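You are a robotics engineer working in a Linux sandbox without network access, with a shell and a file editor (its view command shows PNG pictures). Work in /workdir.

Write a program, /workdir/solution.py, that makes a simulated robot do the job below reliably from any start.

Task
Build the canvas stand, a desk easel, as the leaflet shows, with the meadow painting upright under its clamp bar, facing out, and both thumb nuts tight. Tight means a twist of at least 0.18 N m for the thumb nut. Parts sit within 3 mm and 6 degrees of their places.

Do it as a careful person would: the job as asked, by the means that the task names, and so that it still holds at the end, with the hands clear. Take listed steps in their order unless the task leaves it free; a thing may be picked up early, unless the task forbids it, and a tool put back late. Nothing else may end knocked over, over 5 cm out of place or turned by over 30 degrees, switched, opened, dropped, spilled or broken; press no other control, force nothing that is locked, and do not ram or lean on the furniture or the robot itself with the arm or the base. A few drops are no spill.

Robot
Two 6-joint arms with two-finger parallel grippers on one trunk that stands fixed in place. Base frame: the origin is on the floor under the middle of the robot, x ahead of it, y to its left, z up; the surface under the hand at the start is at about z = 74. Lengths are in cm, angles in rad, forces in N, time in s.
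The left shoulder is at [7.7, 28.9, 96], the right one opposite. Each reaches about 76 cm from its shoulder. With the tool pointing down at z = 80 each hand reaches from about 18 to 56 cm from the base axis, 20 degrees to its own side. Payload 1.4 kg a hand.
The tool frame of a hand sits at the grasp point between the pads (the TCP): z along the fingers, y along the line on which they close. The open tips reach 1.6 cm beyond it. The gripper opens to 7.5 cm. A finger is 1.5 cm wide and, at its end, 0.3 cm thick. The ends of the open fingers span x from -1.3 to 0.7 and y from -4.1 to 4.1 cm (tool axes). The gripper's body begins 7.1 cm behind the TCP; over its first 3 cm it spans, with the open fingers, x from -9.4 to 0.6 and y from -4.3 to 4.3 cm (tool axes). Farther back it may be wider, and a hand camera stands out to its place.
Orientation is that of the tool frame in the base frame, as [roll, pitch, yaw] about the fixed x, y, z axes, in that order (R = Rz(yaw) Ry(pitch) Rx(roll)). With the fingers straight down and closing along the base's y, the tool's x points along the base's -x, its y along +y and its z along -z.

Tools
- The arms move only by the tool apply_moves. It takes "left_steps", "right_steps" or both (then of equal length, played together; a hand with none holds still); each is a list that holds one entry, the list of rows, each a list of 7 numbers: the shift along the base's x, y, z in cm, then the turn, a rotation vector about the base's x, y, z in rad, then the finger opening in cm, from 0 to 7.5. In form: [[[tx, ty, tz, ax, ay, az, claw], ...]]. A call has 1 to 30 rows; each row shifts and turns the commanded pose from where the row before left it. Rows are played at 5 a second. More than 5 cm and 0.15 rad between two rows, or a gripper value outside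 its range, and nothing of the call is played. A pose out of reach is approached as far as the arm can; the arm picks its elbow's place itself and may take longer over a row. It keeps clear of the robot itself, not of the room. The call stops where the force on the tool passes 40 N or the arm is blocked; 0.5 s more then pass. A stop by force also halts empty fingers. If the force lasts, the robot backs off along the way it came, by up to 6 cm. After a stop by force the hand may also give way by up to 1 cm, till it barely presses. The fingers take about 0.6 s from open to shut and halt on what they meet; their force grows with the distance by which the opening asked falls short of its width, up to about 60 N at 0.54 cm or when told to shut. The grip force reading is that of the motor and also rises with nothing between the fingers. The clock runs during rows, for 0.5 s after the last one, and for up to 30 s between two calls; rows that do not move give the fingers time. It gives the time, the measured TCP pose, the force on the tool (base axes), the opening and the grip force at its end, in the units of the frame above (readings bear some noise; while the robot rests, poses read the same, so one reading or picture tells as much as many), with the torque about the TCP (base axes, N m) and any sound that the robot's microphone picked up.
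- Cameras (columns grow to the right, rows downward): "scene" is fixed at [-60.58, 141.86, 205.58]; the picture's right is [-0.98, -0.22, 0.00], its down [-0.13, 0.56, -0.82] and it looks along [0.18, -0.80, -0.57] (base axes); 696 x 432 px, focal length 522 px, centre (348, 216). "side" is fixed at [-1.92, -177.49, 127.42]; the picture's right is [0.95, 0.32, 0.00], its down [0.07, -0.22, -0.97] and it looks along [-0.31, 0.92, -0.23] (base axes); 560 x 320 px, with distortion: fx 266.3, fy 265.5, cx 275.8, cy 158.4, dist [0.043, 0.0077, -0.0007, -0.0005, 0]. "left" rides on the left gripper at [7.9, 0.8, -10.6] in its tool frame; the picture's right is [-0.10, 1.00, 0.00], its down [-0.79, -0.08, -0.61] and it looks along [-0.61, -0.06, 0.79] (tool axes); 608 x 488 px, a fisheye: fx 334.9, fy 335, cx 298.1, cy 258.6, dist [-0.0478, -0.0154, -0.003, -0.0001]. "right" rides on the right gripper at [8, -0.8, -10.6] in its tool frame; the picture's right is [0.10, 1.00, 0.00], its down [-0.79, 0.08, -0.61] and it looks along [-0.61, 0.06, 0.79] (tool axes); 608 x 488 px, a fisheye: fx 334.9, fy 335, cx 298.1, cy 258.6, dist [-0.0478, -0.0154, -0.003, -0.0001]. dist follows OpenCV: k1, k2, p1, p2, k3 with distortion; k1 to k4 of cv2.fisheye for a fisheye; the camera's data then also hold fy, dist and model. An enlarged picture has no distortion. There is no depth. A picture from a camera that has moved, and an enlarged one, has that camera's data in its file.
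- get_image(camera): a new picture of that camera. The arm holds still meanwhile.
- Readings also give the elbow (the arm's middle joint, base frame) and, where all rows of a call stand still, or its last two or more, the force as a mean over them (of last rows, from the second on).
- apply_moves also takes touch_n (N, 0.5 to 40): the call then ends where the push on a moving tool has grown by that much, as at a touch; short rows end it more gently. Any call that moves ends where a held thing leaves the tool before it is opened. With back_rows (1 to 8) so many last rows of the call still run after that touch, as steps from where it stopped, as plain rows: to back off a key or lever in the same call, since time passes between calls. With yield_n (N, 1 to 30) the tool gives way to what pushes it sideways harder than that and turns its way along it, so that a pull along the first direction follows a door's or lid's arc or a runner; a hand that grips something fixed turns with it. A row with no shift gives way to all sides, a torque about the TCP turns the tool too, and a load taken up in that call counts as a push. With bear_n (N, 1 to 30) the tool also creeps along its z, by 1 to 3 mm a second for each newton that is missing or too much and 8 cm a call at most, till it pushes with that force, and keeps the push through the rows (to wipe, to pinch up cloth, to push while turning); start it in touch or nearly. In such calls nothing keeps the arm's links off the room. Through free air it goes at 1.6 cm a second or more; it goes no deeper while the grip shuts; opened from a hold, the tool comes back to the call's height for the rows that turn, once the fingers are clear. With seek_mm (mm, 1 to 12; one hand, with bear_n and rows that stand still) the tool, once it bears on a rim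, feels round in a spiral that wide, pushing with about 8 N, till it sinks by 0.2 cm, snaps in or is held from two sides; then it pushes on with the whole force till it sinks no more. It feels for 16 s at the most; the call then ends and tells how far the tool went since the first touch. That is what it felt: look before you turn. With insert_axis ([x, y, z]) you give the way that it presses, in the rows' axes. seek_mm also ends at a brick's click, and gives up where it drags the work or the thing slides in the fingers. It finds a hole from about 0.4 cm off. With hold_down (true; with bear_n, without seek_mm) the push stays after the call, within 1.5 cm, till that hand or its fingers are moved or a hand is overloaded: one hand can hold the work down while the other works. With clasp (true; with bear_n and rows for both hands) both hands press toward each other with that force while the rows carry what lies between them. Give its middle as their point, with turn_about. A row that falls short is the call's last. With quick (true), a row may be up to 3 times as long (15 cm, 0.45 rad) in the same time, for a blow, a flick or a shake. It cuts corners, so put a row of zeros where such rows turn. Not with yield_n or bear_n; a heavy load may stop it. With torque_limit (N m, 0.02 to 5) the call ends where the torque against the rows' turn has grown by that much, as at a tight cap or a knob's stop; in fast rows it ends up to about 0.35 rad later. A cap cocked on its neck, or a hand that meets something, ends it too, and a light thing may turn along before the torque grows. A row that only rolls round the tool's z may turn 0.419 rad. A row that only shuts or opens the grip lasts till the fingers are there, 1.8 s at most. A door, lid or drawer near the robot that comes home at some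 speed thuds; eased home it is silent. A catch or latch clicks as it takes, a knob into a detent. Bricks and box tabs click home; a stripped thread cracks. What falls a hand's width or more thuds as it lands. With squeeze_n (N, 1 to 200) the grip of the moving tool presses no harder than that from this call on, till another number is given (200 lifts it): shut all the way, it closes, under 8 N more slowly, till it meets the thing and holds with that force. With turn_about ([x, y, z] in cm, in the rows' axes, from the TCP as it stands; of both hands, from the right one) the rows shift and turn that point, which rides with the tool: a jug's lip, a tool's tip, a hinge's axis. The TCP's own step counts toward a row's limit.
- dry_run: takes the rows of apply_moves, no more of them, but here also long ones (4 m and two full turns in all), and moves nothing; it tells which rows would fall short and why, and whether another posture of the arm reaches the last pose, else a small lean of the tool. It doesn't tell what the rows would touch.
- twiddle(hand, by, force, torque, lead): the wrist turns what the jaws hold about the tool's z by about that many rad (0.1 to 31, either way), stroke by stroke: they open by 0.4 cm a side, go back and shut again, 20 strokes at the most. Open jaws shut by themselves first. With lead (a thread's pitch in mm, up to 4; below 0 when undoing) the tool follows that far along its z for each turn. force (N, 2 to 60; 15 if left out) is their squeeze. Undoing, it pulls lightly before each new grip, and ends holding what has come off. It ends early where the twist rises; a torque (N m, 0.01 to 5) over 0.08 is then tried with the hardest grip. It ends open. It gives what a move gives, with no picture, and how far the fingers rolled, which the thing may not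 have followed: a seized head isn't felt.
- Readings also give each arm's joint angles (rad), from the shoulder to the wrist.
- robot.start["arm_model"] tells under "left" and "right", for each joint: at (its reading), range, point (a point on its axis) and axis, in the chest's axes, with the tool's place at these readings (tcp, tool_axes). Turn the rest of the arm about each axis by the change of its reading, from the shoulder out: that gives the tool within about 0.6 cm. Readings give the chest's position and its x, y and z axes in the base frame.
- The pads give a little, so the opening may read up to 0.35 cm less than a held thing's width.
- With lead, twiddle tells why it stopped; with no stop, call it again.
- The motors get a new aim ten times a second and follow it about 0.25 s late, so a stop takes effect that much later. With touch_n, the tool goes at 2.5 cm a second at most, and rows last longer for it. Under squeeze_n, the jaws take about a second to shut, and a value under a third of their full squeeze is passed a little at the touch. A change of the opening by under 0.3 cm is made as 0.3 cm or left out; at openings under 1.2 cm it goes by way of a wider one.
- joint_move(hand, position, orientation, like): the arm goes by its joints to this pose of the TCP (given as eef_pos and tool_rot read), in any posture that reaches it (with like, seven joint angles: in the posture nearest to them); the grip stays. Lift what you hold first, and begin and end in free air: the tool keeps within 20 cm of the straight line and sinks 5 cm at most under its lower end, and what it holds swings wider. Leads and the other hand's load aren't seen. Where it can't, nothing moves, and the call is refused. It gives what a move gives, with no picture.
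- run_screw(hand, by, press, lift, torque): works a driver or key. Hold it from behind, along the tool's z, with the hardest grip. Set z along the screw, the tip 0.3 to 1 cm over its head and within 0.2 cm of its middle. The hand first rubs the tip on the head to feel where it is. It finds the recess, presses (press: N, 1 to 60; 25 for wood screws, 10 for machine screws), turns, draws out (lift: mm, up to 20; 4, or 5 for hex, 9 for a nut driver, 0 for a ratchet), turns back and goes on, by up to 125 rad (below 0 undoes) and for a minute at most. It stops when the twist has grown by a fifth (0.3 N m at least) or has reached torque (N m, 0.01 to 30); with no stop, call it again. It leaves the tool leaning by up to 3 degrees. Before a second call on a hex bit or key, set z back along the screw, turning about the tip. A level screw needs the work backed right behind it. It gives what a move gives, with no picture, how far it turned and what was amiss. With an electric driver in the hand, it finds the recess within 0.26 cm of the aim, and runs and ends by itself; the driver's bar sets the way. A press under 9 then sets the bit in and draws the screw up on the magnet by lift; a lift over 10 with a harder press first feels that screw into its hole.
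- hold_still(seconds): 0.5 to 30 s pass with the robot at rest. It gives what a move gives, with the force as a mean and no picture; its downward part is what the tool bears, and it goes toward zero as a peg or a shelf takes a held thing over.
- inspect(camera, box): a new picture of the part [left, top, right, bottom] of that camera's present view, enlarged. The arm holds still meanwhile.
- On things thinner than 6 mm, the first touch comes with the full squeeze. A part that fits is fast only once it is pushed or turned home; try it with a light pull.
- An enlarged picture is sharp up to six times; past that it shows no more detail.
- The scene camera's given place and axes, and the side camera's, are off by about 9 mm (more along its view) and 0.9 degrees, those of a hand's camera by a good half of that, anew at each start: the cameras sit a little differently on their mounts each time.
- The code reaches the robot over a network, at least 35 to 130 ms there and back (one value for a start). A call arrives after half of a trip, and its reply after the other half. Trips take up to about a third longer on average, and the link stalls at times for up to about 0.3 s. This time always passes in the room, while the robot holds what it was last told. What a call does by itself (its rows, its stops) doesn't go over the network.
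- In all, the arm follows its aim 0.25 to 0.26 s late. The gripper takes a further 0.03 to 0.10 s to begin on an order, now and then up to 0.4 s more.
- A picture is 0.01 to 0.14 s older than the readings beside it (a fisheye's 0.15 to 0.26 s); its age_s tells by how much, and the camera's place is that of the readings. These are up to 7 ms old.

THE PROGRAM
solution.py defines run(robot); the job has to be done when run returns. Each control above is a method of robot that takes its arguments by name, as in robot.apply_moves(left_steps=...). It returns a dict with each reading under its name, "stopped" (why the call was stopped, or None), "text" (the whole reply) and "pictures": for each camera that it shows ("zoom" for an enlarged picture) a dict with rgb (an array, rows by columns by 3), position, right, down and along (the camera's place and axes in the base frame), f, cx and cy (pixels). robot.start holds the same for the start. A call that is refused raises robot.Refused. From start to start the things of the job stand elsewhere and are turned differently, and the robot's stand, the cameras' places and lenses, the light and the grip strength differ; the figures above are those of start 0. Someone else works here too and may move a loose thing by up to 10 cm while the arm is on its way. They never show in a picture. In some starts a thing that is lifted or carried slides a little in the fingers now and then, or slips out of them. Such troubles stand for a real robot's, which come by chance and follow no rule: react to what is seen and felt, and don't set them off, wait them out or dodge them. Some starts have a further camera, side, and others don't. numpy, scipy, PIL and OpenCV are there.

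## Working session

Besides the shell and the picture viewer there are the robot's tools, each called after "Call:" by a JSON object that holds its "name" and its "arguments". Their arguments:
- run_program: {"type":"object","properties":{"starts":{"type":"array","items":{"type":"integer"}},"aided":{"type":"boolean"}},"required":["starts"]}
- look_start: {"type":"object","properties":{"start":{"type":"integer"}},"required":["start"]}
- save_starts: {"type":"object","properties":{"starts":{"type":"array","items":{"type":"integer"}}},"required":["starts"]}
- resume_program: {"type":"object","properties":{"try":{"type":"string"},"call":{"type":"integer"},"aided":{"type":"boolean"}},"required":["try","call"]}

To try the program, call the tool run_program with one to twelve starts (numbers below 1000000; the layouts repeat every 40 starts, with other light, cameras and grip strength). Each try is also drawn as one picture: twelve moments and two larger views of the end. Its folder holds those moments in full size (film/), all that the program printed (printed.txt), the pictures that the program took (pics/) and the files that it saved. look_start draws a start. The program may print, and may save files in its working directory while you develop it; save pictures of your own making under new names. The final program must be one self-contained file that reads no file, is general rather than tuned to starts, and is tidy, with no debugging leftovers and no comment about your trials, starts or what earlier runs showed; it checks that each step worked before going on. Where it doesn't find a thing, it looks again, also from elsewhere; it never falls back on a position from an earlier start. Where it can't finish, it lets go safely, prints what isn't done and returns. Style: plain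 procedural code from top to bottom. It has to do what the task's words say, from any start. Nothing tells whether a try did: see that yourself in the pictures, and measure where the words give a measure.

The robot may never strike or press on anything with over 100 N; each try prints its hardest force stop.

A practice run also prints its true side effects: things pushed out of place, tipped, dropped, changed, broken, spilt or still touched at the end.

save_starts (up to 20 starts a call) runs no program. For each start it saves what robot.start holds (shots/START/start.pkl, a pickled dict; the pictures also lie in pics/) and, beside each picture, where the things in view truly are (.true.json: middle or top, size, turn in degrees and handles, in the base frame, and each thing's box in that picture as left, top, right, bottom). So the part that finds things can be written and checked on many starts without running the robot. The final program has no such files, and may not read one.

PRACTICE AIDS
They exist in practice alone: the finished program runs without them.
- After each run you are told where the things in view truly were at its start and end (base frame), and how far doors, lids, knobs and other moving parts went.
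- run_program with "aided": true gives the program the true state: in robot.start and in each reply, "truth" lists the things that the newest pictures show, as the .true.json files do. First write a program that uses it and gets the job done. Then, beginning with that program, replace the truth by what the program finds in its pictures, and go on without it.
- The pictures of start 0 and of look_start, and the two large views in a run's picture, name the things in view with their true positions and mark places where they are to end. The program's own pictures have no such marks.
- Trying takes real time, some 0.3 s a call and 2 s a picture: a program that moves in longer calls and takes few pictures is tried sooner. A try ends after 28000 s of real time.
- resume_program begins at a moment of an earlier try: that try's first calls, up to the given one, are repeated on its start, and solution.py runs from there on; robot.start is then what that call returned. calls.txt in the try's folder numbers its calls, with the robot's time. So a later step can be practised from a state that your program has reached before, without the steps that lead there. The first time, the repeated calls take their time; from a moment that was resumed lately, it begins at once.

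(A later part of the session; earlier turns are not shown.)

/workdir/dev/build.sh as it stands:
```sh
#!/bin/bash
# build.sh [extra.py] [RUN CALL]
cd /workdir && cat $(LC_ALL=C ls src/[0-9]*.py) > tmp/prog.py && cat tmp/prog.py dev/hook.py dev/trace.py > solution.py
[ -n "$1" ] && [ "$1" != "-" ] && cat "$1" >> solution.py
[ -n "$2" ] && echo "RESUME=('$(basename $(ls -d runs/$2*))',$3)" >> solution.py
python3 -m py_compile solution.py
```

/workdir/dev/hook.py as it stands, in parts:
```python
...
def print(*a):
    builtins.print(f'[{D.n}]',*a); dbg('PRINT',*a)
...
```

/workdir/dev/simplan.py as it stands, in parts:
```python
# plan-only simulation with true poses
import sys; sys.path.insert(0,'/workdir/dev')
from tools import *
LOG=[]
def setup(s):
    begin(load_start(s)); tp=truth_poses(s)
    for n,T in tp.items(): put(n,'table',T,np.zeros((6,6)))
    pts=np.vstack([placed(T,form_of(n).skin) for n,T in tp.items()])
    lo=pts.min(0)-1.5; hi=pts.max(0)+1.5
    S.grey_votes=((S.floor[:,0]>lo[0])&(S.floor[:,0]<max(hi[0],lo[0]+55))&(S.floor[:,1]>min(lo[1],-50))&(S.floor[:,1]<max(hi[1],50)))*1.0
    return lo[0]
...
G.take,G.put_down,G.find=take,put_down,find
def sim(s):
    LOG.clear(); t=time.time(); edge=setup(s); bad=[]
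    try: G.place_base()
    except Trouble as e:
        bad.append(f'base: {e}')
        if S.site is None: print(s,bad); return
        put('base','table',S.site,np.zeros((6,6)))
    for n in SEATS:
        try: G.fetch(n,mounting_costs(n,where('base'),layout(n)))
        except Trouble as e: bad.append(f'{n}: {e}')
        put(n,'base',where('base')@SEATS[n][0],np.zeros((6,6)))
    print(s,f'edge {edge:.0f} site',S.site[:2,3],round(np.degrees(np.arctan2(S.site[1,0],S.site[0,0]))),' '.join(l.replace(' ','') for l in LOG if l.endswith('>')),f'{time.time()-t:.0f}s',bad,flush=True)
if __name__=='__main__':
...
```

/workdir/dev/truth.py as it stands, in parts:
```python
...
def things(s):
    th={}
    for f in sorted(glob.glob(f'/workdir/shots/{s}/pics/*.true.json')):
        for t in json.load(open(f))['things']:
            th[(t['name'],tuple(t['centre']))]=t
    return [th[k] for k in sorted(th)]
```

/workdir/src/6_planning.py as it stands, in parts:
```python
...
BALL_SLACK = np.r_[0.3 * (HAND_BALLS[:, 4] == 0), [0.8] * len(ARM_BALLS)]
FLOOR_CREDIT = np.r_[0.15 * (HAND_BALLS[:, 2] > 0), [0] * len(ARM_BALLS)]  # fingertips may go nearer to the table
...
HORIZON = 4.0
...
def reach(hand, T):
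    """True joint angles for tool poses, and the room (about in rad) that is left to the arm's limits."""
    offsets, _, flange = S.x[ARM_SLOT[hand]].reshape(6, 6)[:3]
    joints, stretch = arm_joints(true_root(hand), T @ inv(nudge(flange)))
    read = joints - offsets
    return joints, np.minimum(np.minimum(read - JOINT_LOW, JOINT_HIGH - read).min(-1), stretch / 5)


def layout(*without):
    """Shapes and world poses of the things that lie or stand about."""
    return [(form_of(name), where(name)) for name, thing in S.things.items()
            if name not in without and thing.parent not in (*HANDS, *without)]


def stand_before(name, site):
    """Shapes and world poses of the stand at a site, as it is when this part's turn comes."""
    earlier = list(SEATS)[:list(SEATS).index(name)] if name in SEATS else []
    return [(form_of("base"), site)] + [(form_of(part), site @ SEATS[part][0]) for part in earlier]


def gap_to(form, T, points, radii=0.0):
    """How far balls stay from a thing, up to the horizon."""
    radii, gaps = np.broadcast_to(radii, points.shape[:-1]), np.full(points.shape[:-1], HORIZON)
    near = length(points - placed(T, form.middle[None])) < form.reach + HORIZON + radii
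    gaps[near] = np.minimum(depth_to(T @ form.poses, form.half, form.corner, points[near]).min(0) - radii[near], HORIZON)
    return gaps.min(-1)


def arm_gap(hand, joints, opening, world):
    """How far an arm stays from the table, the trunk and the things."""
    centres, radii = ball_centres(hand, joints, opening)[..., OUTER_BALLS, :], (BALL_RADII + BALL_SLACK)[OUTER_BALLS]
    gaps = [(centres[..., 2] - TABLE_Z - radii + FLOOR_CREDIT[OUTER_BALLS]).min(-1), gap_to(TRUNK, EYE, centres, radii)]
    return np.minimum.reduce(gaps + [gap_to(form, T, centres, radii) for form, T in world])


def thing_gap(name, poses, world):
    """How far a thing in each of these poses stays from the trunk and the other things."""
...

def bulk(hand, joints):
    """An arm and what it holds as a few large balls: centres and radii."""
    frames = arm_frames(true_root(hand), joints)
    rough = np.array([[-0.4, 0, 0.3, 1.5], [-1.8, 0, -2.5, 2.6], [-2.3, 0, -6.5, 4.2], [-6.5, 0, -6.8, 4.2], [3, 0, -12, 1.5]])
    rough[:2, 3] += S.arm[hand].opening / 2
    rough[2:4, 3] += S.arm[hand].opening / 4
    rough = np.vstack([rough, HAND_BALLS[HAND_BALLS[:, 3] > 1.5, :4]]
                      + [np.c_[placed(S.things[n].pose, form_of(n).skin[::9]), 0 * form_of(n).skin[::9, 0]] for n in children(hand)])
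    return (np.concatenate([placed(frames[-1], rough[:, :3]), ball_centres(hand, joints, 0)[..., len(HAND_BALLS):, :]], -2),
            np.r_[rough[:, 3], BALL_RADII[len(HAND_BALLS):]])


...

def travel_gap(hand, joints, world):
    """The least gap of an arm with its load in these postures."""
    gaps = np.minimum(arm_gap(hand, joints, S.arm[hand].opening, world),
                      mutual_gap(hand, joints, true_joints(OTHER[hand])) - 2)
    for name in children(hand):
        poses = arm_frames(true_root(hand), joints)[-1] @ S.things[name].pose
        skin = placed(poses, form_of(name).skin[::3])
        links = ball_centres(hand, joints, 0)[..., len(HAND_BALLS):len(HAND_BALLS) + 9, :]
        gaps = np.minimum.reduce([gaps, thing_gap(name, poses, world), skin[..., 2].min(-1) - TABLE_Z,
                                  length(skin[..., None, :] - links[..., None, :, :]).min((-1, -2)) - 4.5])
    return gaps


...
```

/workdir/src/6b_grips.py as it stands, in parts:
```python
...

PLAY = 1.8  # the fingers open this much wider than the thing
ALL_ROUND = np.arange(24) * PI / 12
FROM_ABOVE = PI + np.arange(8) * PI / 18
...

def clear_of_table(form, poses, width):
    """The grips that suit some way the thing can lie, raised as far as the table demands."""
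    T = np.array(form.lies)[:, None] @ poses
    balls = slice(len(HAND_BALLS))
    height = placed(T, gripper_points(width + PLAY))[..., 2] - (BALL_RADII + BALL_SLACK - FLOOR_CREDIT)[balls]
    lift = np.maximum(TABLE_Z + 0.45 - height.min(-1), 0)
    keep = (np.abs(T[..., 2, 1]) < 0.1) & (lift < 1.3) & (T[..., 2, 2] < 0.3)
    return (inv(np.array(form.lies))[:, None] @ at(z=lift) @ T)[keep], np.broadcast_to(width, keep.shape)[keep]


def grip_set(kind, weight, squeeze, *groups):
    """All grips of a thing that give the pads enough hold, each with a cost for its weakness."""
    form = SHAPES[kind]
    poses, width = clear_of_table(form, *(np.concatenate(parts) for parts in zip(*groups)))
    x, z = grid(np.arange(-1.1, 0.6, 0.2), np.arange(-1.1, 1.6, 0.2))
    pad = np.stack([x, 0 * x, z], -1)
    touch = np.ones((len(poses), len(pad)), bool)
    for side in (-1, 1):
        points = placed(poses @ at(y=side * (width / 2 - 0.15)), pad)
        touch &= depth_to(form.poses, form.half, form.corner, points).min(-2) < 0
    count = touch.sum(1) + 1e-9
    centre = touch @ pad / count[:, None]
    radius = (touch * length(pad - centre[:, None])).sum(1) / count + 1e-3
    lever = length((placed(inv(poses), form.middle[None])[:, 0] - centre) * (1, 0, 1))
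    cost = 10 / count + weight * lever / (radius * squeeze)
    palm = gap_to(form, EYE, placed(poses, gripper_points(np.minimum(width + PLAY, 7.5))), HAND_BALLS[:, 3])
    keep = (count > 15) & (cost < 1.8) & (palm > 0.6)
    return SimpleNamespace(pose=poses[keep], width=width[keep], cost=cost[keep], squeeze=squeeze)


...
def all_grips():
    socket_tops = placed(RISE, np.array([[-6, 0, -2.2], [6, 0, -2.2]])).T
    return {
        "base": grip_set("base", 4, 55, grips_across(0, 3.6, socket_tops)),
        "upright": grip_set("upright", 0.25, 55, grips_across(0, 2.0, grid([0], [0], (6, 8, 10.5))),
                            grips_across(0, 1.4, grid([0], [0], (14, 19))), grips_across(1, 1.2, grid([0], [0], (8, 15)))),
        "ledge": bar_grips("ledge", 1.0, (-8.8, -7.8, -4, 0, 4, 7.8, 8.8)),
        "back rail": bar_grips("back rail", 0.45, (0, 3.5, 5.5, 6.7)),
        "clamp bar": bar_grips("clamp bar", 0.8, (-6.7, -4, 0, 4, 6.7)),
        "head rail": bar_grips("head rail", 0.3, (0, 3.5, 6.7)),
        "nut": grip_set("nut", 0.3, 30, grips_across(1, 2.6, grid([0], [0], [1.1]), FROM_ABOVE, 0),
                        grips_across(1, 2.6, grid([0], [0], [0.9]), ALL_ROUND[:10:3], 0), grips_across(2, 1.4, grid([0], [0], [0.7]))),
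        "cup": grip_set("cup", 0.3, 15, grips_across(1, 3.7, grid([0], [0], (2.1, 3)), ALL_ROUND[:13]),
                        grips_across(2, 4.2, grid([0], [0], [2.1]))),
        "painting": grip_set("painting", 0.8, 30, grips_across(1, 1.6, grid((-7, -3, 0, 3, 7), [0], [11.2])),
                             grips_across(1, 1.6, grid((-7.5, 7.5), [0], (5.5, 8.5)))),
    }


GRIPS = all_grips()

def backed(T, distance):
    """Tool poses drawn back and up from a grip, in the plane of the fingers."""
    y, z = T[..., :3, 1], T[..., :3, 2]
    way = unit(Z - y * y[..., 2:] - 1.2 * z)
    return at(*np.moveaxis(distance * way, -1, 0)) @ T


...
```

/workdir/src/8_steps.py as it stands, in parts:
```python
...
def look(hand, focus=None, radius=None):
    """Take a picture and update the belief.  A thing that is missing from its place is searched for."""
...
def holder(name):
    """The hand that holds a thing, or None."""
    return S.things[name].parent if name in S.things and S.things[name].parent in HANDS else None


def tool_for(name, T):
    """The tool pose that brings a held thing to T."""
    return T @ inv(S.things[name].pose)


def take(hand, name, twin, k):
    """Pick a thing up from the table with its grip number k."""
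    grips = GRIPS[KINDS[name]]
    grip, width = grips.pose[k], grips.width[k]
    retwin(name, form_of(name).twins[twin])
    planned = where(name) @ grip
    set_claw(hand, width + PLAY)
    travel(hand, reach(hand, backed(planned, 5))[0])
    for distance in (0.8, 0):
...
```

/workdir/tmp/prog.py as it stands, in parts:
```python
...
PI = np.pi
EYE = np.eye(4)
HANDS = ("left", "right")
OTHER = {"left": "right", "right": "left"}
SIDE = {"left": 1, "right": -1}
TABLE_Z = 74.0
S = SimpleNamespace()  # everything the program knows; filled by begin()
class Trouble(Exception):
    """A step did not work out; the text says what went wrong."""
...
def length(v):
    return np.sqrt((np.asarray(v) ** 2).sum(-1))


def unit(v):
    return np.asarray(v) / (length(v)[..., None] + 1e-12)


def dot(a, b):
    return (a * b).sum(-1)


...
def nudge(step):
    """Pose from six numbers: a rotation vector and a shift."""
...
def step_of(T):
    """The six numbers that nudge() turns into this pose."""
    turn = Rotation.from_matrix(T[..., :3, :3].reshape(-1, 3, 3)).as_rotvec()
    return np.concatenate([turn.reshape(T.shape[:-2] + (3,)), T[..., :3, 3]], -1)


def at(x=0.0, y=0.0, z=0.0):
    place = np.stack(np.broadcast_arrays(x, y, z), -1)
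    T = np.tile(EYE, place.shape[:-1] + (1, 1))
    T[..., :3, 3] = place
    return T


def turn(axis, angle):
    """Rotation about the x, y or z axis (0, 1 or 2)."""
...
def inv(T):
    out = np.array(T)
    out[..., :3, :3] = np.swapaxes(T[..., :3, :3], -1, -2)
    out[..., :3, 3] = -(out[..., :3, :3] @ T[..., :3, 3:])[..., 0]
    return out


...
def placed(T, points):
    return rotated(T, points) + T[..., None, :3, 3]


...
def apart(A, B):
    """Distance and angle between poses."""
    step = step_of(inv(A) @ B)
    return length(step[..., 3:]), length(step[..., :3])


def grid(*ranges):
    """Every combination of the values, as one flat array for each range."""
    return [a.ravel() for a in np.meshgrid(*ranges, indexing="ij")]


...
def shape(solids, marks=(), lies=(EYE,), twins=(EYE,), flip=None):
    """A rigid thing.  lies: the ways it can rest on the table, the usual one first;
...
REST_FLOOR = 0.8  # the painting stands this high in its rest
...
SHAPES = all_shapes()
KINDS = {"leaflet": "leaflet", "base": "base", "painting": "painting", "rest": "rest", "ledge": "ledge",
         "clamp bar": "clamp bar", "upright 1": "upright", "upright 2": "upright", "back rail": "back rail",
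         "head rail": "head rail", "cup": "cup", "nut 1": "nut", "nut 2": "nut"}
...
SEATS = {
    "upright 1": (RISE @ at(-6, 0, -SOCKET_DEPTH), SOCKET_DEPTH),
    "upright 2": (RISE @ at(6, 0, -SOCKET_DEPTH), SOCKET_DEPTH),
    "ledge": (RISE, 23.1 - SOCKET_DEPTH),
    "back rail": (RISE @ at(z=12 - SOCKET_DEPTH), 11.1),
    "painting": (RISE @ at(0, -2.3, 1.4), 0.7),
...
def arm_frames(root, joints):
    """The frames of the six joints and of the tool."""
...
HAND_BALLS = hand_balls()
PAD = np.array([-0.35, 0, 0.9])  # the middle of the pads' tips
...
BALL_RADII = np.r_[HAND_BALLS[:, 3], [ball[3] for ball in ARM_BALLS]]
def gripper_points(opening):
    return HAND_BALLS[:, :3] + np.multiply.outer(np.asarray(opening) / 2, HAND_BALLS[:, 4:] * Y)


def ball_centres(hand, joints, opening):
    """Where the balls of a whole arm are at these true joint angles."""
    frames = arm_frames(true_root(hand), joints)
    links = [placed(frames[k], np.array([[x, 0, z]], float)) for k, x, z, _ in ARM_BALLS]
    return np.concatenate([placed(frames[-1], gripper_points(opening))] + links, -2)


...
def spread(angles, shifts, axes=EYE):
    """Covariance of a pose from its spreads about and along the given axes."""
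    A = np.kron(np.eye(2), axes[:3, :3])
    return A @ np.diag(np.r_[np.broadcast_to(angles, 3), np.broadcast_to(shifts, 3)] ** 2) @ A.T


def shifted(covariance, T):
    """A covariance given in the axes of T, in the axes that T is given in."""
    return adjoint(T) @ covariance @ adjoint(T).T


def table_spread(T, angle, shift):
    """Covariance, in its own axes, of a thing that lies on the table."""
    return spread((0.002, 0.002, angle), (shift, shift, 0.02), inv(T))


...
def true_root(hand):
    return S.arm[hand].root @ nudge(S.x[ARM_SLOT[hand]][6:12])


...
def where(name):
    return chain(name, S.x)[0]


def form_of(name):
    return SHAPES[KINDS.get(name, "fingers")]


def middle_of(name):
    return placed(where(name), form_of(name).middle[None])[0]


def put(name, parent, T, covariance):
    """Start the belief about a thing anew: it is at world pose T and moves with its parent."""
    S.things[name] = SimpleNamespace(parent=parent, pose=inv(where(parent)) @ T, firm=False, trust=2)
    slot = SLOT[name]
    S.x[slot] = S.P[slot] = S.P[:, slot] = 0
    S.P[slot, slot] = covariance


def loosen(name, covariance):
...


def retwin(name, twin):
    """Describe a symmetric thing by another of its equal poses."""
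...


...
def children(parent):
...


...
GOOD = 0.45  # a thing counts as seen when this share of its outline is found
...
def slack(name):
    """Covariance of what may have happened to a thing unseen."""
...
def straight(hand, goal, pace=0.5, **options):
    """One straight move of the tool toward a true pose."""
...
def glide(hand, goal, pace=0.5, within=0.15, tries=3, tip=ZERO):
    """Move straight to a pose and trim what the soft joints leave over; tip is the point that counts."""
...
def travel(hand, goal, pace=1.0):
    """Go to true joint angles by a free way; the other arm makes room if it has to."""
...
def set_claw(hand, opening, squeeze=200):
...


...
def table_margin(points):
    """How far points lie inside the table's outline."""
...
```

```bash
cd /workdir; python3 - <<'EOF'
p='src/6_planning.py'; s=open(p).read()
a=s.index('def bulk('); b=s.index('def travel_gap')
s=s[:a]+'''def bulk(hand, joints, load=True):
    """An arm and what it holds as balls: centres and radii."""
    centres = [ball_centres(hand, joints, S.arm[hand].opening)]
    for name in children(hand) if load else ():
        centres.append(placed(arm_frames(true_root(hand), joints)[-1] @ S.things[name].pose, form_of(name).skin[::6]))
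    centres = np.concatenate(centres, -2)
    return centres, np.r_[BALL_RADII, np.zeros(centres.shape[-2] - len(BALL_RADII))]


def balls_gap(mine, my_radii, theirs, their_radii):
    squares = dot(mine, mine)[..., None] + dot(theirs, theirs)[..., None, :] - 2 * mine @ np.swapaxes(theirs, -1, -2)
    return ((np.sqrt(np.maximum(squares, 0)) - their_radii).min(-1) - my_radii).min(-1)


def mutual_gap(hand, joints, others):
    """How far an arm stays from the other arm in any of the given postures."""
    mine = bulk(hand, joints)
    return np.minimum.reduce([balls_gap(*mine, *bulk(OTHER[hand], other)) for other in np.atleast_2d(others)])


'''+s[b:]
open(p,'w').write(s)

p='src/6b_grips.py'; s=open(p).read()
a=s.index('def clear_of_table'); b=s.index('    x, z = grid(np.arange(-1.1')
s=s[:a]+'''def with_raised(form, poses, width):
    """Adds the same grips raised as far as the table demands, for each way the thing can lie."""
    T = np.array(form.lies)[:, None] @ poses
    height = placed(T, gripper_points(width + PLAY))[..., 2] - (BALL_RADII + BALL_SLACK - FLOOR_CREDIT)[:len(HAND_BALLS)]
    lift = TABLE_Z + 0.45 - height.min(-1)
    keep = (np.abs(T[..., 2, 1]) < 0.1) & (lift > 0.05) & (lift < 1.3)
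    raised = inv(np.array(form.lies))[:, None] @ at(z=lift) @ T
    return np.concatenate([poses, raised[keep]]), np.r_[width, np.broadcast_to(width, keep.shape)[keep]]


def grip_set(kind, weight, *groups):
    """All grips of a thing that give the pads enough hold, each with a cost for its weakness."""
    form, squeeze = SHAPES[kind], SQUEEZE.get(kind, 55)
    poses, width = with_raised(form, *(np.concatenate(parts) for parts in zip(*groups)))
'''+s[b:]
s=s.replace("cost=cost[keep], squeeze=squeeze)","cost=cost[keep], least=0.35)")
import re
s=re.sub(r'(grip_set\((?:kind|"[a-z ]+"), (?:weight|[0-9.]+)), \d+,',r'\1,',s)
s=s.replace("ALL_ROUND = np","SQUEEZE = {\"nut\": 30, \"cup\": 15, \"painting\": 30}\nALL_ROUND = np")
s=s.replace("[0], [11.2])","[0], [10.8])")
a=s.index('def backed(')
s=s[:a]+'''def few(grips, extra, count):
    """A varied handful of the cheapest grips, with an extra cost added."""
    cost = grips.cost + extra
    k = np.argsort(cost + S.random.uniform(0, 0.6, len(cost)))[:min(count, np.isfinite(cost).sum())]
    return SimpleNamespace(pose=grips.pose[k], width=grips.width[k], cost=cost[k], least=grips.least, number=k)


def present_grip(name):
    """The grip that a hand has on a thing; it is judged less strictly than one that is only planned."""
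    return SimpleNamespace(pose=inv(S.things[name].pose)[None], width=np.array([S.arm[S.things[name].parent].opening]),
                           cost=np.zeros(1), least=0.02, number=[0])


def backed(T, distance, upward=0.8):
    """Tool poses drawn back and up from a grip, in the plane of the fingers."""
    y, z = T[..., :3, 1], T[..., :3, 2]
    return at(*np.moveaxis(distance * unit(upward * (Z - y * y[..., 2:]) - z), -1, 0)) @ T


def path_cost(hand, poses, opening, world, least):
    """Cost of taking the tool through each column of poses; infinite where it cannot go.
    Without a world only the arm's reach is judged."""
    joints, room = reach(hand, poses)
    room = np.where(np.abs(np.diff(joints, axis=0)).max((0, -1)) < 1.2, room.min(0), 0)
    cost = np.where(room > least / 6, 0.08 / np.maximum(room, 0.05), np.inf)
    for station in joints if world is not None else ():
        left = np.isfinite(cost)
        gap = arm_gap(hand, station[left], np.broadcast_to(np.minimum(opening, 7.5), cost.shape)[left], world)
        cost[left] += np.where(gap > least, 0.3 / len(joints) / np.maximum(gap, 0.3), np.inf)
    return cost


def table_cost(hand, name, T, world, grips):
    """Cost of picking up or putting down a thing at T, for each twin turn and grip."""
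    poses = T[..., None, None, :, :] @ form_of(name).twins[:, None] @ grips.pose
    cost = path_cost(hand, np.stack([poses, backed(poses, 5), at(z=4.5) @ poses]), grips.width + PLAY, world, grips.least)
    return cost + np.where(np.abs(poses[..., 2, 1]) < 0.15, 0, np.inf)


TIPS = np.arange(7) * 0.14


def tipping(T, grip, angle, share):
    """Tool poses that tip the painting, standing at T, toward the robot by an angle while the fingers close.
    The hand keeps its own tilt; the painting turns about the near edge of its rest until the two agree."""
    facing = np.sign(T[0, 1])
    hinge, pads = at(0, -3 * facing, -REST_FLOOR), at(*np.moveaxis(placed(grip, PAD[None])[..., 0, :], -1, 0))
    return (T @ hinge @ turn(0, facing * angle * share) @ inv(hinge)
            @ pads @ turn(0, facing * angle * (1 - share)) @ inv(pads) @ grip)


def tipping_cost(hand, T, world, grips):
    """Cost of taking the painting out of its rest, for each angle of tipping and grip."""
    first, last = (tipping(T, grips.pose, TIPS[:, None], share) for share in (0, 1))
    poses = np.stack([first, backed(first, 5), last, last @ inv(grips.pose) @ at(z=4.5) @ grips.pose])
    cost = path_cost(hand, poses, grips.width + PLAY + 3 * TIPS[:, None], world, grips.least)
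    from_above = (grips.pose[:, 2, 2] < -0.8) & (grips.pose[:, 2, 3] > 11)
    return cost + np.where(from_above | (TIPS[:, None] == 0), 2.5 * TIPS[:, None], np.inf)


def seat_path(name):
    """Poses, relative to its seat, that a part passes on its way there; the first is the seat itself."""
    entry = SEATS[name][1]
    if KINDS[name] == "nut":
        return at(z=[0, 0, 0.5, 1, entry + 1]) @ turn(2, np.array([0, -0.9, 0, 0.9, 0]))
    return at(y=-2.5 * (name == "painting") * np.array([0, 0, 1]), z=[0, entry / 2, entry + 3])


def seat_cost(hand, name, base, world, grips):
    """Cost of mounting a part on the base, for each twin turn and grip."""
    path = (base @ SEATS[name][0] @ seat_path(name))[:, None, None] @ form_of(name).twins[:, None] @ grips.pose
    screwed = KINDS[name] == "nut"
    cost = path_cost(hand, np.concatenate([backed(path[:1], 2 if screwed else 5), path]), grips.width + 1.0, world, grips.least)
    return cost + np.where(screwed & (grips.pose[:, 2, 2] > -0.99), np.inf, 0)


def plan_handover(name, giver, offered, asked):
    """Where in the air the other hand can take a thing over.  Returns the cost, the giver's grip number,
    the thing's pose, and the twin turn and grip number of the taker."""
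    form, taker, count, world = form_of(name), OTHER[giver], 2500, layout(name)
    if not len(offered.cost) or not len(asked.cost):
        return (np.inf,)
    poses = at(*S.random.uniform((26, -28, 88), (54, 28, 118), (count, 3)).T)
    poses[:, :3, :3] = Rotation.from_quat(S.random.normal(size=(count, 4))).as_matrix()
    poses = poses @ at(*-form.middle)
    twin, k = grid(range(min(len(form.twins), 2)), range(len(asked.cost)))
    sides = []
    for hand, grips, width, cost in ((giver, offered.pose, offered.width, offered.cost),
                                     (taker, form.twins[twin] @ asked.pose[k], asked.width[k], asked.cost[k])):
        way = np.stack([grips, grips @ at(z=-5)])
        balls = placed(way, gripper_points(width + PLAY))
        sides.append((way, width + PLAY, cost + path_cost(hand, poses[:, None] @ way[:, None], 0, None, 0.8), balls))
    (my_way, my_opening, my_cost, mine), (their_way, their_opening, their_cost, theirs) = sides
    gap = np.minimum.reduce([balls_gap(mine[a, :, None], HAND_BALLS[:, 3], theirs[b], HAND_BALLS[:, 3]) for a, b in ((0, 0), (0, 1), (1, 0))])
    total = my_cost[:, :, None] + their_cost[:, None] + np.where(gap > HAND_GAP, 1 / np.maximum(gap, 1), np.inf)
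    best = total.reshape(count, -1).min(1)
    for p in np.argsort(best)[:min(80, np.isfinite(best).sum())]:
        a, b = np.unravel_index(total[p].argmin(), total[p].shape)
        my_joints, their_joints = reach(giver, poses[p] @ my_way[:, a])[0], reach(taker, poses[p] @ their_way[:, b])[0]
        if min(arm_gap(giver, my_joints, my_opening[a], world).min(), arm_gap(taker, their_joints, their_opening[b], world).min(),
               thing_gap(name, poses[p][None], world)[0], placed(poses[p], form.skin)[:, 2].min() - TABLE_Z - 3) > 2.6 \\
                and balls_gap(ball_centres(giver, my_joints[:, None], my_opening[a]), BALL_RADII,
                              ball_centres(taker, their_joints, their_opening[b]), BALL_RADII).min() > HAND_GAP:
            return best[p], offered.number[a], poses[p], twin[b], asked.number[k[b]]
    return (np.inf,)


'''
s=s.replace("PLAY = 1.8 ","HAND_GAP = 2.5\nPLAY = 1.8 ")
open(p,'w').write(s)

p='src/8_steps.py'; s=open(p).read()
a=s.index('def take(')
s=s[:a]+'''def close_on(hand, name, twin, k, tip=0.0):
    """Bring the open fingers round a thing by sight and close them, with its grip number k."""
    grips, resting = GRIPS[KINDS[name]], not holder(name)
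    grip, width = grips.pose[k], grips.width[k]
    retwin(name, form_of(name).twins[twin])
    planned = tipping(where(name), grip, tip, 0)
    away = backed(planned, 5, 0.8 * resting)
    set_claw(hand, width + PLAY + 3 * tip)
    travel(hand, reach(hand, away)[0])
    for distance in (0.8, 0):
        share = look(hand).shares.get(name, 1)
        goal = tipping(where(name), grip, tip, 0) if name in S.things else EYE
        if (share < 0.35 and distance and resting) or apart(goal, planned)[0] > 1.5 or apart(goal, planned)[1] > 0.2:
            if name in S.things:
                S.things[name].trust = min(S.things[name].trust, int(share > GOOD))
            glide(hand, away, tries=1)
            raise Trouble(f"the {name} is not where it was")
        glide(hand, backed(goal, distance, 0.8 * resting), tip=PAD)
    S.handled.add(name)
    T = where(name)
    for share in (0.2, 0.4, 0.6, 0.8, 1) if tip else ():
        S.arm[hand].claw = width + 0.9 + 3.2 * tip * (1 - share)
        straight(hand, tipping(T, grip, tip, share), 0.15)
    set_claw(hand, 0, SQUEEZE.get(KINDS[name], 200))
    if not -0.5 < S.arm[hand].opening - width < 0.3:
        set_claw(hand, width + PLAY + 3 * tip)
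        loosen(name, slack(name))
        glide(hand, away, tries=1)
        look(hand)
        raise Trouble(f"the fingers did not close on the {name}")
    offset = step_of(inv(where(hand)) @ where(name) @ grip) * (0, 1, 0, 1, 0, 1) * (tip == 0)
    put(name, hand, where(hand) @ nudge(offset) @ inv(grip), np.zeros((6, 6)))
    loosen(name, slack(name) / 4 + shifted(spread(0.025, 0.05), grip))


def take(hand, name, way, k):
    """Pick a thing up; way is the number of its twin turn or, for the painting, of the angle of tipping."""
    if name == "painting":
        close_on(hand, name, 0, k, TIPS[way])
        glide(hand, tool_for(name, where(name) @ at(z=4.5)), 0.2, tries=1)
    else:
        close_on(hand, name, way, k)
        glide(hand, at(z=4.5) @ where(hand), tries=1)
    look(hand)


def hand_over(name, T, twin, k):
    """Hold a thing out at T and take it with the other hand."""
    giver = holder(name)
    travel(giver, reach(giver, tool_for(name, T))[0])
    look(giver)
    close_on(OTHER[giver], name, twin, k)
    set_claw(giver, S.arm[giver].opening + PLAY)
    glide(giver, where(giver) @ at(z=-5), tries=1)
    look(OTHER[giver])


def let_go(name, parent, covariance, distance=5):
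    """Open the fingers, leave the thing to its new parent and draw the hand back."""
    hand = holder(name)
    put(name, parent, where(name), covariance)
    set_claw(hand, S.arm[hand].opening + 1.5)
    glide(hand, backed(where(hand), distance), tries=1)
    look(hand)


def put_down(name, spot):
    """Set a held thing on the table."""
    hand = holder(name)
    spot = spot @ form_of(name).twins[table_cost(hand, name, spot, layout(), present_grip(name)).argmin()]
    travel(hand, reach(hand, tool_for(name, at(z=4.5) @ spot))[0])
    for height in (0.8, 0):
        look(hand)
        if height and thing_gap(name, spot[None], layout())[0] < 0.5:
            raise Trouble(f"the place for the {name} is taken")
        glide(hand, tool_for(name, at(z=height) @ spot), 0.3, tries=1 + (height > 0))
    lie = at(*(middle_of(name) - placed(spot, form_of(name).middle[None])[0])[:2]) @ spot
    put(name, hand, lie, np.zeros((6, 6)))
    let_go(name, "table", table_spread(lie, 0.05, 0.4))


def free_spots(name, world):
    """Random poses in which a thing could lie on the table, clear of everything else."""
    form, count = form_of(name), 6000
    x, y, yaw = S.random.uniform((22, -58, -PI), (66, 58, PI), (count, 3)).T
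    if name == "base":
        x[::4], y[::4] = S.random.normal(S.site[:2, 3], 2.5, (count // 4, 2)).T
    lies = np.array(form.lies)[np.maximum(S.random.integers(-2 * len(form.lies), len(form.lies), count), 0)]
    spots = at(x, y) @ turn(2, yaw) @ lies
    spots = spots[table_margin(placed(spots, form.skin[::9])).min(-1) > (-2 if name == "base" else 0.5)]
    for other in world:
        spots = spots[gap_to(*other, placed(spots, form.skin[::9])) > 1.5]
    return spots[thing_gap(name, spots, world) > 1.5][:1500 // max(3, len(form.twins))]


def cheapest(name, spots, world, options):
    """For each spot the least cost at which one of the hands' grips can be used there, and that hand and grip."""
    totals, choices = [np.full((len(spots), 1), np.inf)], [(None, 0)]
    for hand, grips in options.items():
        if len(grips.cost) and len(spots):
            totals.append(table_cost(hand, name, spots, world, grips).min(1) + grips.cost)
            choices += [(hand, k) for k in grips.number]
    totals = np.hstack(totals)
    return totals.min(1), [choices[k] for k in totals.argmin(1)]


def plan_move(name, offered, wanted):
    """Where on the table to put a thing, held with an offered grip, so that a wanted or at least a better grip
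    can be taken.  Returns the cost, the hand, its grip number and the spot."""
    world, form, grips = layout(name), form_of(name), GRIPS[KINDS[name]]
    later = world + (stand_before(name, S.site) if name != "base" else [])
    spots = free_spots(name, later)
    upright = np.array([table_cost(hand, name, at(36, 30 * SIDE[hand]) @ form.lies[0], [], grips).min(0) for hand in HANDS]).min(0)
    asked = {hand: few(grips, wanted[hand] + np.where(np.isfinite(upright), 0, np.inf), 16) for hand in HANDS}
    handy = 8 + 6 * (1 - (spots @ inv(form.lies[0]))[:, 2, 2]) + 0.1 * length(spots[:, :2, 3] - (36, 0))
    for now, then, keep in ((None, None, 60), (world, later, 1)):
        first, choices = cheapest(name, spots, now, offered)
        total = first + np.minimum(cheapest(name, spots, then, asked)[0], handy) + 0.1 * (HORIZON - thing_gap(name, spots, later))
        order = np.argsort(total)[:min(keep, np.isfinite(total).sum())]
        if not len(order):
            return (np.inf,)
        spots, handy, choice = spots[order], handy[order], choices[order[0]]
    return total.min(), *choice, spots[0]


def pick_costs(name, world):
    """For each hand the cost of picking the thing up where it is, for each way and grip."""
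    grips, T = GRIPS[KINDS[name]], where(name)
    luck = S.random.uniform(0, 0.03 + 0.15 * S.setbacks, len(grips.cost))
    return {hand: luck + (tipping_cost(hand, T, world, grips) if name == "painting" else table_cost(hand, name, T, world, grips))
            for hand in HANDS}


def can_pass(name):
    return KINDS[name] not in ("base", "nut", "cup")


def by_either_hand(name, wanted):
    """Costs of grips that are wanted or from which the thing can be passed on to a wanted one."""
    return {hand: np.minimum(wanted[hand], wanted[OTHER[hand]].min() + (2 if can_pass(name) else np.inf)) for hand in HANDS}


def next_move(name, offered, wanted):
    """The best way on for a thing that is not held with a wanted grip: (cost, hand, grip number, action, arguments)."""
    grips, plans, eased = GRIPS[KINDS[name]], [(np.inf,)], by_either_hand(name, wanted)
    for costs in (wanted, eased) if can_pass(name) else ():
        for hand in offered if min(plan[0] for plan in plans) > 3.5 else ():
            cost, *plan = plan_handover(name, hand, offered[hand], few(grips, costs[OTHER[hand]], 14))
            plans += [(cost, hand, plan[0], hand_over, plan[1:])] if plan else []
    if name != "painting" and min(plan[0] for plan in plans) > 3.5:
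        cost, *plan = plan_move(name, offered, eased)
        plans += [(cost + 0.5, *plan[:2], put_down, plan[2:])] if plan else []
    return min(plans, key=lambda plan: plan[0])


def fetch(name, use):
    """Get a thing into a hand with a grip that suits its use, passing or moving it about if need be.
    use(hand, grips) gives the cost of each grip."""
    grips = GRIPS[KINDS[name]]
    for _ in range(10):
        hand = holder(name)
        if hand and use(hand, present_grip(name)).min() < np.inf:
            return
        if not hand:
            find(name)
        wanted = {hand: use(hand, grips).min(0) for hand in HANDS}
        if hand:
            cost, *plan = next_move(name, {hand: present_grip(name)}, wanted)
            if not plan:
                break
            plan[2](name, *plan[3])
            continue
        picks = pick_costs(name, layout(name))
        best = min(((picks[hand].min(0) + grips.cost + wanted[hand])[k], hand, k) for hand in HANDS for k in range(len(grips.cost)))
        if best[0] > 2.5:
            cost, *plan = next_move(name, {hand: few(grips, picks[hand].min(0), 14) for hand in HANDS}, wanted)
            best = (cost, *plan[:2]) if cost + 0.7 < best[0] else best
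        if best[0] < np.inf:
            take(best[1], name, picks[best[1]][:, best[2]].argmin(), best[2])
        else:
            drag(name)
    raise Trouble(f"no suitable grip was found for the {name}")


def drag(name):
    raise Trouble(f"the {name} is out of reach")


# ------------------------------------------------------------------------------------ the building site

FIXED = ("leaflet", "painting", "rest")


def mounting_costs(name, site, world):
    return {hand: seat_cost(hand, name, site, world, GRIPS[KINDS[name]]).min(0) for hand in HANDS}


def loose_parts():
    return [name for name in SEATS if name != "painting" and name in S.things and S.things[name].parent == "table"]


def in_the_way(name, sites):
    return thing_gap("base", sites, [(form_of(name), where(name))]) < 1.6


def choose_site():
    """A pose for the base where the arms can reach every seat, the studs above all."""
    x, y, swing, side = grid(np.arange(38, 51, 1.5), np.arange(10, 29, 2), (-0.12, 0, 0.12, 0.25, 0.4), (1, -1))
    sites = at(x, side * y, TABLE_Z) @ turn(2, PI / 2 - side * swing)
    fixed = [(form_of(name), where(name)) for name in FIXED if name in S.things]
    gap, margin = thing_gap("base", sites, fixed), table_margin(placed(sites, form_of("base").skin[::3])).min(-1)
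    rough = 0.25 * (HORIZON - gap) + 0.4 * np.maximum(1 - margin, 0) + np.where((gap > 0.8) & (margin > -4), 0, np.inf)
    rough += 0.5 * sum(in_the_way(name, sites) for name in loose_parts())
    axial = few(GRIPS["nut"], np.where(GRIPS["nut"].pose[:, 2, 2] < -0.99, 0, np.inf), 1)
    for k in np.nonzero(np.isfinite(rough))[0]:
        rough[k] += sum(seat_cost(HANDS[int(side[k] < 0)], nut, sites[k], None, axial).min() for nut in ("nut 1", "nut 2"))
    best = (np.inf, None)
    for k in [k for s in (1, -1) for k in np.argsort(np.where(side == s, rough, np.inf))[:10:2] if np.isfinite(rough[k])]:
        cost = rough[k]
        for name in SEATS:
            world = fixed[:1 if name == "painting" else 3] + stand_before(name, sites[k])
            wanted = mounting_costs(name, sites[k], world)
            cost += min((wanted[hand] + GRIPS[KINDS[name]].cost).min() for hand in HANDS)
            if name == "painting":
                cost += min(8, *(picks.min() for picks in pick_costs(name, world).values()))
        best = min(best, (cost, k), key=lambda option: option[0])
    if best[1] is None:
        raise Trouble("there is no room to build the stand within reach")
    return sites[best[1]]


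def shut_in(name):
    """Whether a part can be picked up now but no longer once the stand is at its site."""
    now, later = (min(picks.min() for picks in pick_costs(name, world).values())
                  for world in (layout(name), layout(name, "base") + stand_before(name, S.site)))
    return now < np.inf and later == np.inf


def clear_site():
    """Move aside what lies on the site or would be shut in behind the stand."""
    for _ in range(14):
        names = [name for name in loose_parts() if in_the_way(name, S.site[None])[0] or shut_in(name)]
        if not names:
            return
        for name in names:
            picks = pick_costs(name, layout(name))
            wanted = by_either_hand(name, mounting_costs(name, S.site, stand_before(name, S.site)))
            cost, *plan = plan_move(name, {hand: few(GRIPS[KINDS[name]], picks[hand].min(0), 20) for hand in HANDS}, wanted)
            if plan:
                hand, k, spot = plan
                take(hand, name, picks[hand][:, k].argmin(), k)
                put_down(name, spot)
                break
        else:
            break
    if any(in_the_way(name, S.site[None])[0] for name in loose_parts()):
        raise Trouble("the place for the base could not be cleared")


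def place_base():
    """Set the base at a site where the stand can be built."""
    for name in ("base", "painting"):
        find(name)
    if S.site is None:
        S.site = choose_site()
    clear_site()
    fetch("base", lambda hand, grips: table_cost(hand, "base", S.site, layout("base"), grips))
    put_down("base", S.site)


'''
open(p,'w').write(s)

p='dev/simplan.py'; s=open(p).read()
a=s.index('def take('); b=s.index('def sim(')
s=s[:a]+'''def grab(hand,name,k):
    g=GRIPS[KINDS[name]]; put(name,hand,where(hand)@inv(g.pose[k]),np.zeros((6,6))); S.arm[hand].opening=g.width[k]
def take(hand,name,way,k):
    grab(hand,name,k); LOG.append(f'{hand[0].upper()}:{name}'+(f'~{way}' if name=='painting' and way else ''))
def put_down(name,spot):
    put(name,'table',spot,np.zeros((6,6))); LOG[-1]+='>'
def hand_over(name,T,twin,k):
    grab(OTHER[holder(name)],name,k); LOG[-1]+='^'
def find(name):
    if name not in S.things: raise Trouble('unknown')
G.take,G.put_down,G.find,G.hand_over=take,put_down,find,hand_over
'''+s[b:]
s=s.replace("G.fetch(n,mounting_costs(n,where('base'),layout(n)))","G.fetch(n,lambda h,g: seat_cost(h,n,where('base'),layout(n),g))")
s=s.replace("if l.endswith('>')","if l[-1] in '>^' or '~' in l").replace("lo=pts.min(0)-1.5;","lo=np.minimum(pts.min(0)-1.5,38);").replace("bad.append(f'{n}: {e}')","bad.append(f'{e} {middle_of(n)[:2]}')")
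open(p,'w').write(s)
EOF
dev/build.sh; cat > dev/simall.sh <<'EOF'
export OMP_NUM_THREADS=1 OPENBLAS_NUM_THREADS=1; cd /workdir
L=${@:-$(seq 0 39)}
echo $L | tr ' ' '\n' | xargs -P 2 -n 2 python3 dev/simplan.py > tmp/s0.txt 2>&1; sort -n tmp/s0.txt | sed 's/upright/up/g; s/backrail/back/g; s/headrail/head/g; s/clampbar/clamp/g; s/painting/pt/g'
EOF
bash dev/simall.sh 0 1 2 3
```

```text
0 edge 19 site [ 41. -14.] 113 L:base> R:base> L:up1^ L:up2^ L:ledge> R:ledge^ R:pt~1^^^^^ 12s []
1 edge 17 site [ 41. -10.] 113 R:nut2> L:base> R:base> L:up1^ L:up2^ R:ledge^ R:back^ L:nut1> 18s []
2 edge 34 site [45.5 26. ] 90 R:ledge> L:cup> L:base> L:base> L:up1^ R:up2^ R:ledge> R:ledge^^ R:back^ R:clamp^ R:head> R:nut1> R:nut2> 19s ['the pt is out of reach [ 76.7 -26.1]']
3 edge 24 site [ 38. -14.] 104 R:nut2> L:base> R:base> R:up1^ R:up2^ R:ledge^ R:back^ R:pt^^^^^^ 16s []
```

```bash
cd /workdir; cat > tmp/p3.py <<'EOF'
import sys; sys.path.insert(0,'/workdir/dev')
from simplan import *
setup(int(sys.argv[1])); S.site=choose_site(); put('base','table',S.site,np.zeros((6,6)))
for n in list(SEATS)[:4]: put(n,'base',S.site@SEATS[n][0],np.zeros((6,6)))
n='painting'; g=GRIPS[n]
w=mounting_costs(n,S.site,layout(n)); pk=pick_costs(n,layout(n))
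for h in HANDS:
    for k in range(len(g.cost)):
        if np.isfinite(w[h][k]) and k%5==0 or np.isfinite(pk[h][:,k].min()): print(h,k,g.pose[k,:3,3],g.pose[k,:3,2],g.pose[k,:3,0],'%.2f %.2f'%(g.cost[k],w[h][k]),pk[h][:,k])
print({h:np.isfinite(w[h]).sum() for h in HANDS},where(n)[:3,3])
for h in HANDS:
  t=time.time(); print(plan_handover(n,h,few(g,pk[h].min(0),14),few(g,w[OTHER[h]],14))[:2],time.time()-t)
EOF
python3 tmp/p3.py 0 | cut -c1-170; python3 tmp/p3.py 2 | tail -4 | cut -c1-170
```

```text
right 15 [-7.147  0.    11.754] [ 0.5    0.    -0.866] [0.866 0.    0.5  ] 0.34 inf [  inf   inf   inf 1.636 1.703   inf   inf]
right 16 [-7.571  0.    11.579] [ 0.259  0.    -0.966] [-0.966  0.    -0.259] 0.34 inf [  inf   inf 1.368 1.89    inf   inf   inf]
right 17 [-6.895  0.    11.76 ] [ 0.259  0.    -0.966] [0.966 0.    0.259] 0.34 inf [  inf   inf 1.128 1.271 1.627   inf   inf]
right 18 [-7.35  0.   11.7 ] [ 0.  0. -1.] [-1.  0. -0.] 0.34 inf [  inf 0.739 1.097 1.475   inf   inf   inf]
right 19 [-6.65  0.   11.7 ] [ 0.  0. -1.] [1. 0. 0.] 0.34 inf [  inf 1.468 0.966 1.262   inf   inf   inf]
right 20 [-7.105  0.    11.76 ] [-0.259  0.    -0.966] [-0.966  0.     0.259] 0.33 inf [  inf 0.649 1.004 1.36  1.782   inf   inf]
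right 21 [-6.429  0.    11.579] [-0.259  0.    -0.966] [ 0.966  0.    -0.259] 0.33 inf [  inf 0.681 0.901 1.238   inf   inf   inf]
right 22 [-6.247  0.    11.404] [-0.5    0.    -0.866] [ 0.866  0.    -0.5  ] 0.33 inf [  inf 0.627 0.91  1.27    inf   inf   inf]
right 33 [-3.753  0.    11.404] [ 0.5    0.    -0.866] [-0.866  0.    -0.5  ] 0.26 inf [  inf   inf 1.982   inf   inf   inf   inf]
right 34 [-3.147  0.    11.754] [ 0.5    0.    -0.866] [0.866 0.    0.5  ] 0.26 inf [  inf   inf   inf 1.359 1.74    inf   inf]
right 35 [-3.571  0.    11.579] [ 0.259  0.    -0.966] [-0.966  0.    -0.259] 0.26 inf [  inf 1.005 1.13  1.521 2.072   inf   inf]
right 36 [-2.895  0.    11.76 ] [ 0.259  0.    -0.966] [0.966 0.    0.259] 0.26 inf [  inf   inf 1.01  1.269 1.794   inf   inf]
right 37 [-3.35  0.   11.7 ] [ 0.  0. -1.] [-1.  0. -0.] 0.25 inf [  inf 0.7   1.011 1.368 1.743   inf   inf]
right 38 [-2.65  0.   11.7 ] [ 0.  0. -1.] [1. 0. 0.] 0.25 inf [  inf 0.841 0.942 1.255   inf   inf   inf]
right 39 [-3.105  0.    11.76 ] [-0.259  0.    -0.966] [-0.966  0.     0.259] 0.25 inf [  inf 0.645 0.962 1.313 1.685   inf   inf]
right 40 [-2.429  0.    11.579] [-0.259  0.    -0.966] [ 0.966  0.    -0.259] 0.25 inf [  inf 0.697 0.929 1.282   inf   inf   inf]
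right 41 [-2.247  0.    11.404] [-0.5    0.    -0.866] [ 0.866  0.    -0.5  ] 0.24 inf [  inf 0.637 0.919 1.277   inf   inf   inf]
right 46 [-0.753  0.    11.404] [ 0.5    0.    -0.866] [-0.866  0.    -0.5  ] 0.23 inf [  inf   inf 1.364 1.811   inf   inf   inf]
right 47 [-0.147  0.    11.754] [ 0.5    0.    -0.866] [0.866 0.    0.5  ] 0.23 inf [  inf   inf 1.179 1.293 1.731   inf   inf]
right 48 [-0.571  0.    11.579] [ 0.259  0.    -0.966] [-0.966  0.    -0.259] 0.23 inf [  inf 0.847 1.066 1.427 1.803   inf   inf]
right 49 [ 0.105  0.    11.76 ] [ 0.259  0.    -0.966] [0.966 0.    0.259] 0.23 inf [  inf 1.484 0.97  1.252   inf   inf   inf]
right 50 [-0.35  0.   11.7 ] [ 0.  0. -1.] [-1.  0. -0.] 0.23 inf [  inf 0.684 0.969 1.321 1.682   inf   inf]
right 51 [ 0.35  0.   11.7 ] [ 0.  0. -1.] [1. 0. 0.] 0.23 inf [  inf 0.759 0.929 1.257 1.871   inf   inf]
right 52 [-0.105  0.    11.76 ] [-0.259  0.    -0.966] [-0.966  0.     0.259] 0.23 inf [  inf 0.664 0.942 1.293 1.671   inf   inf]
right 53 [ 0.571  0.    11.579] [-0.259  0.    -0.966] [ 0.966  0.    -0.259] 0.23 inf [  inf 0.685 0.923 1.281   inf   inf   inf]
right 54 [ 0.147  0.    11.754] [-0.5    0.    -0.866] [-0.866  0.     0.5  ] 0.23 inf [  inf 0.678 0.918 1.268 1.619 1.991 2.353]
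right 55 [ 0.753  0.    11.404] [-0.5    0.    -0.866] [ 0.866  0.    -0.5  ] 0.23 inf [  inf 0.678 0.954 1.305 1.675 2.06  2.452]
right 60 [ 2.247  0.    11.404] [ 0.5    0.    -0.866] [-0.866  0.    -0.5  ] 0.24 inf [  inf 1.352 1.17  1.541 1.967   inf   inf]
right 61 [ 2.429  0.    11.579] [ 0.259  0.    -0.966] [-0.966  0.    -0.259] 0.25 inf [  inf 0.777 1.021 1.373 1.73    inf   inf]
right 62 [ 3.105  0.    11.76 ] [ 0.259  0.    -0.966] [0.966 0.    0.259] 0.25 inf [  inf 0.884 0.936 1.234   inf   inf   inf]
right 63 [ 2.65  0.   11.7 ] [ 0.  0. -1.] [-1.  0. -0.] 0.25 inf [  inf 0.679 0.94  1.29  1.658   inf   inf]
right 64 [ 3.35  0.   11.7 ] [ 0.  0. -1.] [1. 0. 0.] 0.25 inf [  inf 0.737 0.939 1.28  1.749   inf   inf]
right 65 [ 2.895  0.    11.76 ] [-0.259  0.    -0.966] [-0.966  0.     0.259] 0.26 inf [  inf 0.69  0.928 1.278 1.632 2.021 2.405]
right 66 [ 3.571  0.    11.579] [-0.259  0.    -0.966] [ 0.966  0.    -0.259] 0.26 inf [  inf 0.677 0.922 1.272 1.64  2.023 2.435]
right 67 [ 3.147  0.    11.754] [-0.5    0.    -0.866] [-0.866  0.     0.5  ] 0.26 inf [  inf 0.753 0.94  1.261 1.612 1.963 2.333]
right 68 [ 3.753  0.    11.404] [-0.5    0.    -0.866] [ 0.866  0.    -0.5  ] 0.26 inf [  inf 0.706 0.968 1.319 1.67  2.02  2.373]
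right 79 [ 6.247  0.    11.404] [ 0.5    0.    -0.866] [-0.866  0.    -0.5  ] 0.33 inf [  inf 0.846 1.049 1.404 1.758 2.211   inf]
right 80 [ 6.429  0.    11.579] [ 0.259  0.    -0.966] [-0.966  0.    -0.259] 0.33 inf [  inf 0.714 0.964 1.315 1.67  2.216   inf]
right 81 [ 7.105  0.    11.76 ] [ 0.259  0.    -0.966] [0.966 0.    0.259] 0.33 inf [  inf 0.733 0.917 1.245 1.623 2.151   inf]
right 82 [ 6.65  0.   11.7 ] [ 0.  0. -1.] [-1.  0. -0.] 0.34 inf [  inf 0.686 0.916 1.266 1.616 1.989 2.411]
right 83 [ 7.35  0.   11.7 ] [ 0.  0. -1.] [1. 0. 0.] 0.34 inf [  inf 0.694 0.923 1.273 1.624 1.984 2.389]
right 84 [ 6.895  0.    11.76 ] [-0.259  0.    -0.966] [-0.966  0.     0.259] 0.34 inf [  inf 0.734 0.919 1.247 1.598 1.949 2.336]
right 85 [ 7.571  0.    11.579] [-0.259  0.    -0.966] [ 0.966  0.    -0.259] 0.34 inf [  inf 0.72  0.97  1.321 1.671 2.021 2.4  ]
right 86 [ 7.147  0.    11.754] [-0.5    0.    -0.866] [-0.866  0.     0.5  ] 0.34 inf [  inf 1.039 0.968 1.251 1.591 1.943 2.309]
right 87 [ 7.753  0.    11.404] [-0.5    0.    -0.866] [ 0.866  0.    -0.5  ] 0.34 inf [  inf 0.842 1.046 1.401 1.753 2.102 2.454]
right 146 [-7.605  0.     9.46 ] [-0.259  0.    -0.966] [-0.966  0.     0.259] 0.31 inf [0.801   inf   inf   inf   inf   inf   inf]
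{'left': np.int64(1), 'right': np.int64(2)} [ 56.7 -31.8  74.8]
(inf,) 0.0015935897827148438
(inf,) 0.06197547912597656
right 85 [ 7.571  0.    11.579] [-0.259  0.    -0.966] [ 0.966  0.    -0.259] 0.34 inf [  inf   inf   inf   inf   inf   inf 2.528]
{'left': np.int64(1), 'right': np.int64(0)} [ 76.7 -26.1  74.8]
(inf,) 0.0014753341674804688
(inf,) 0.07047677040100098
```

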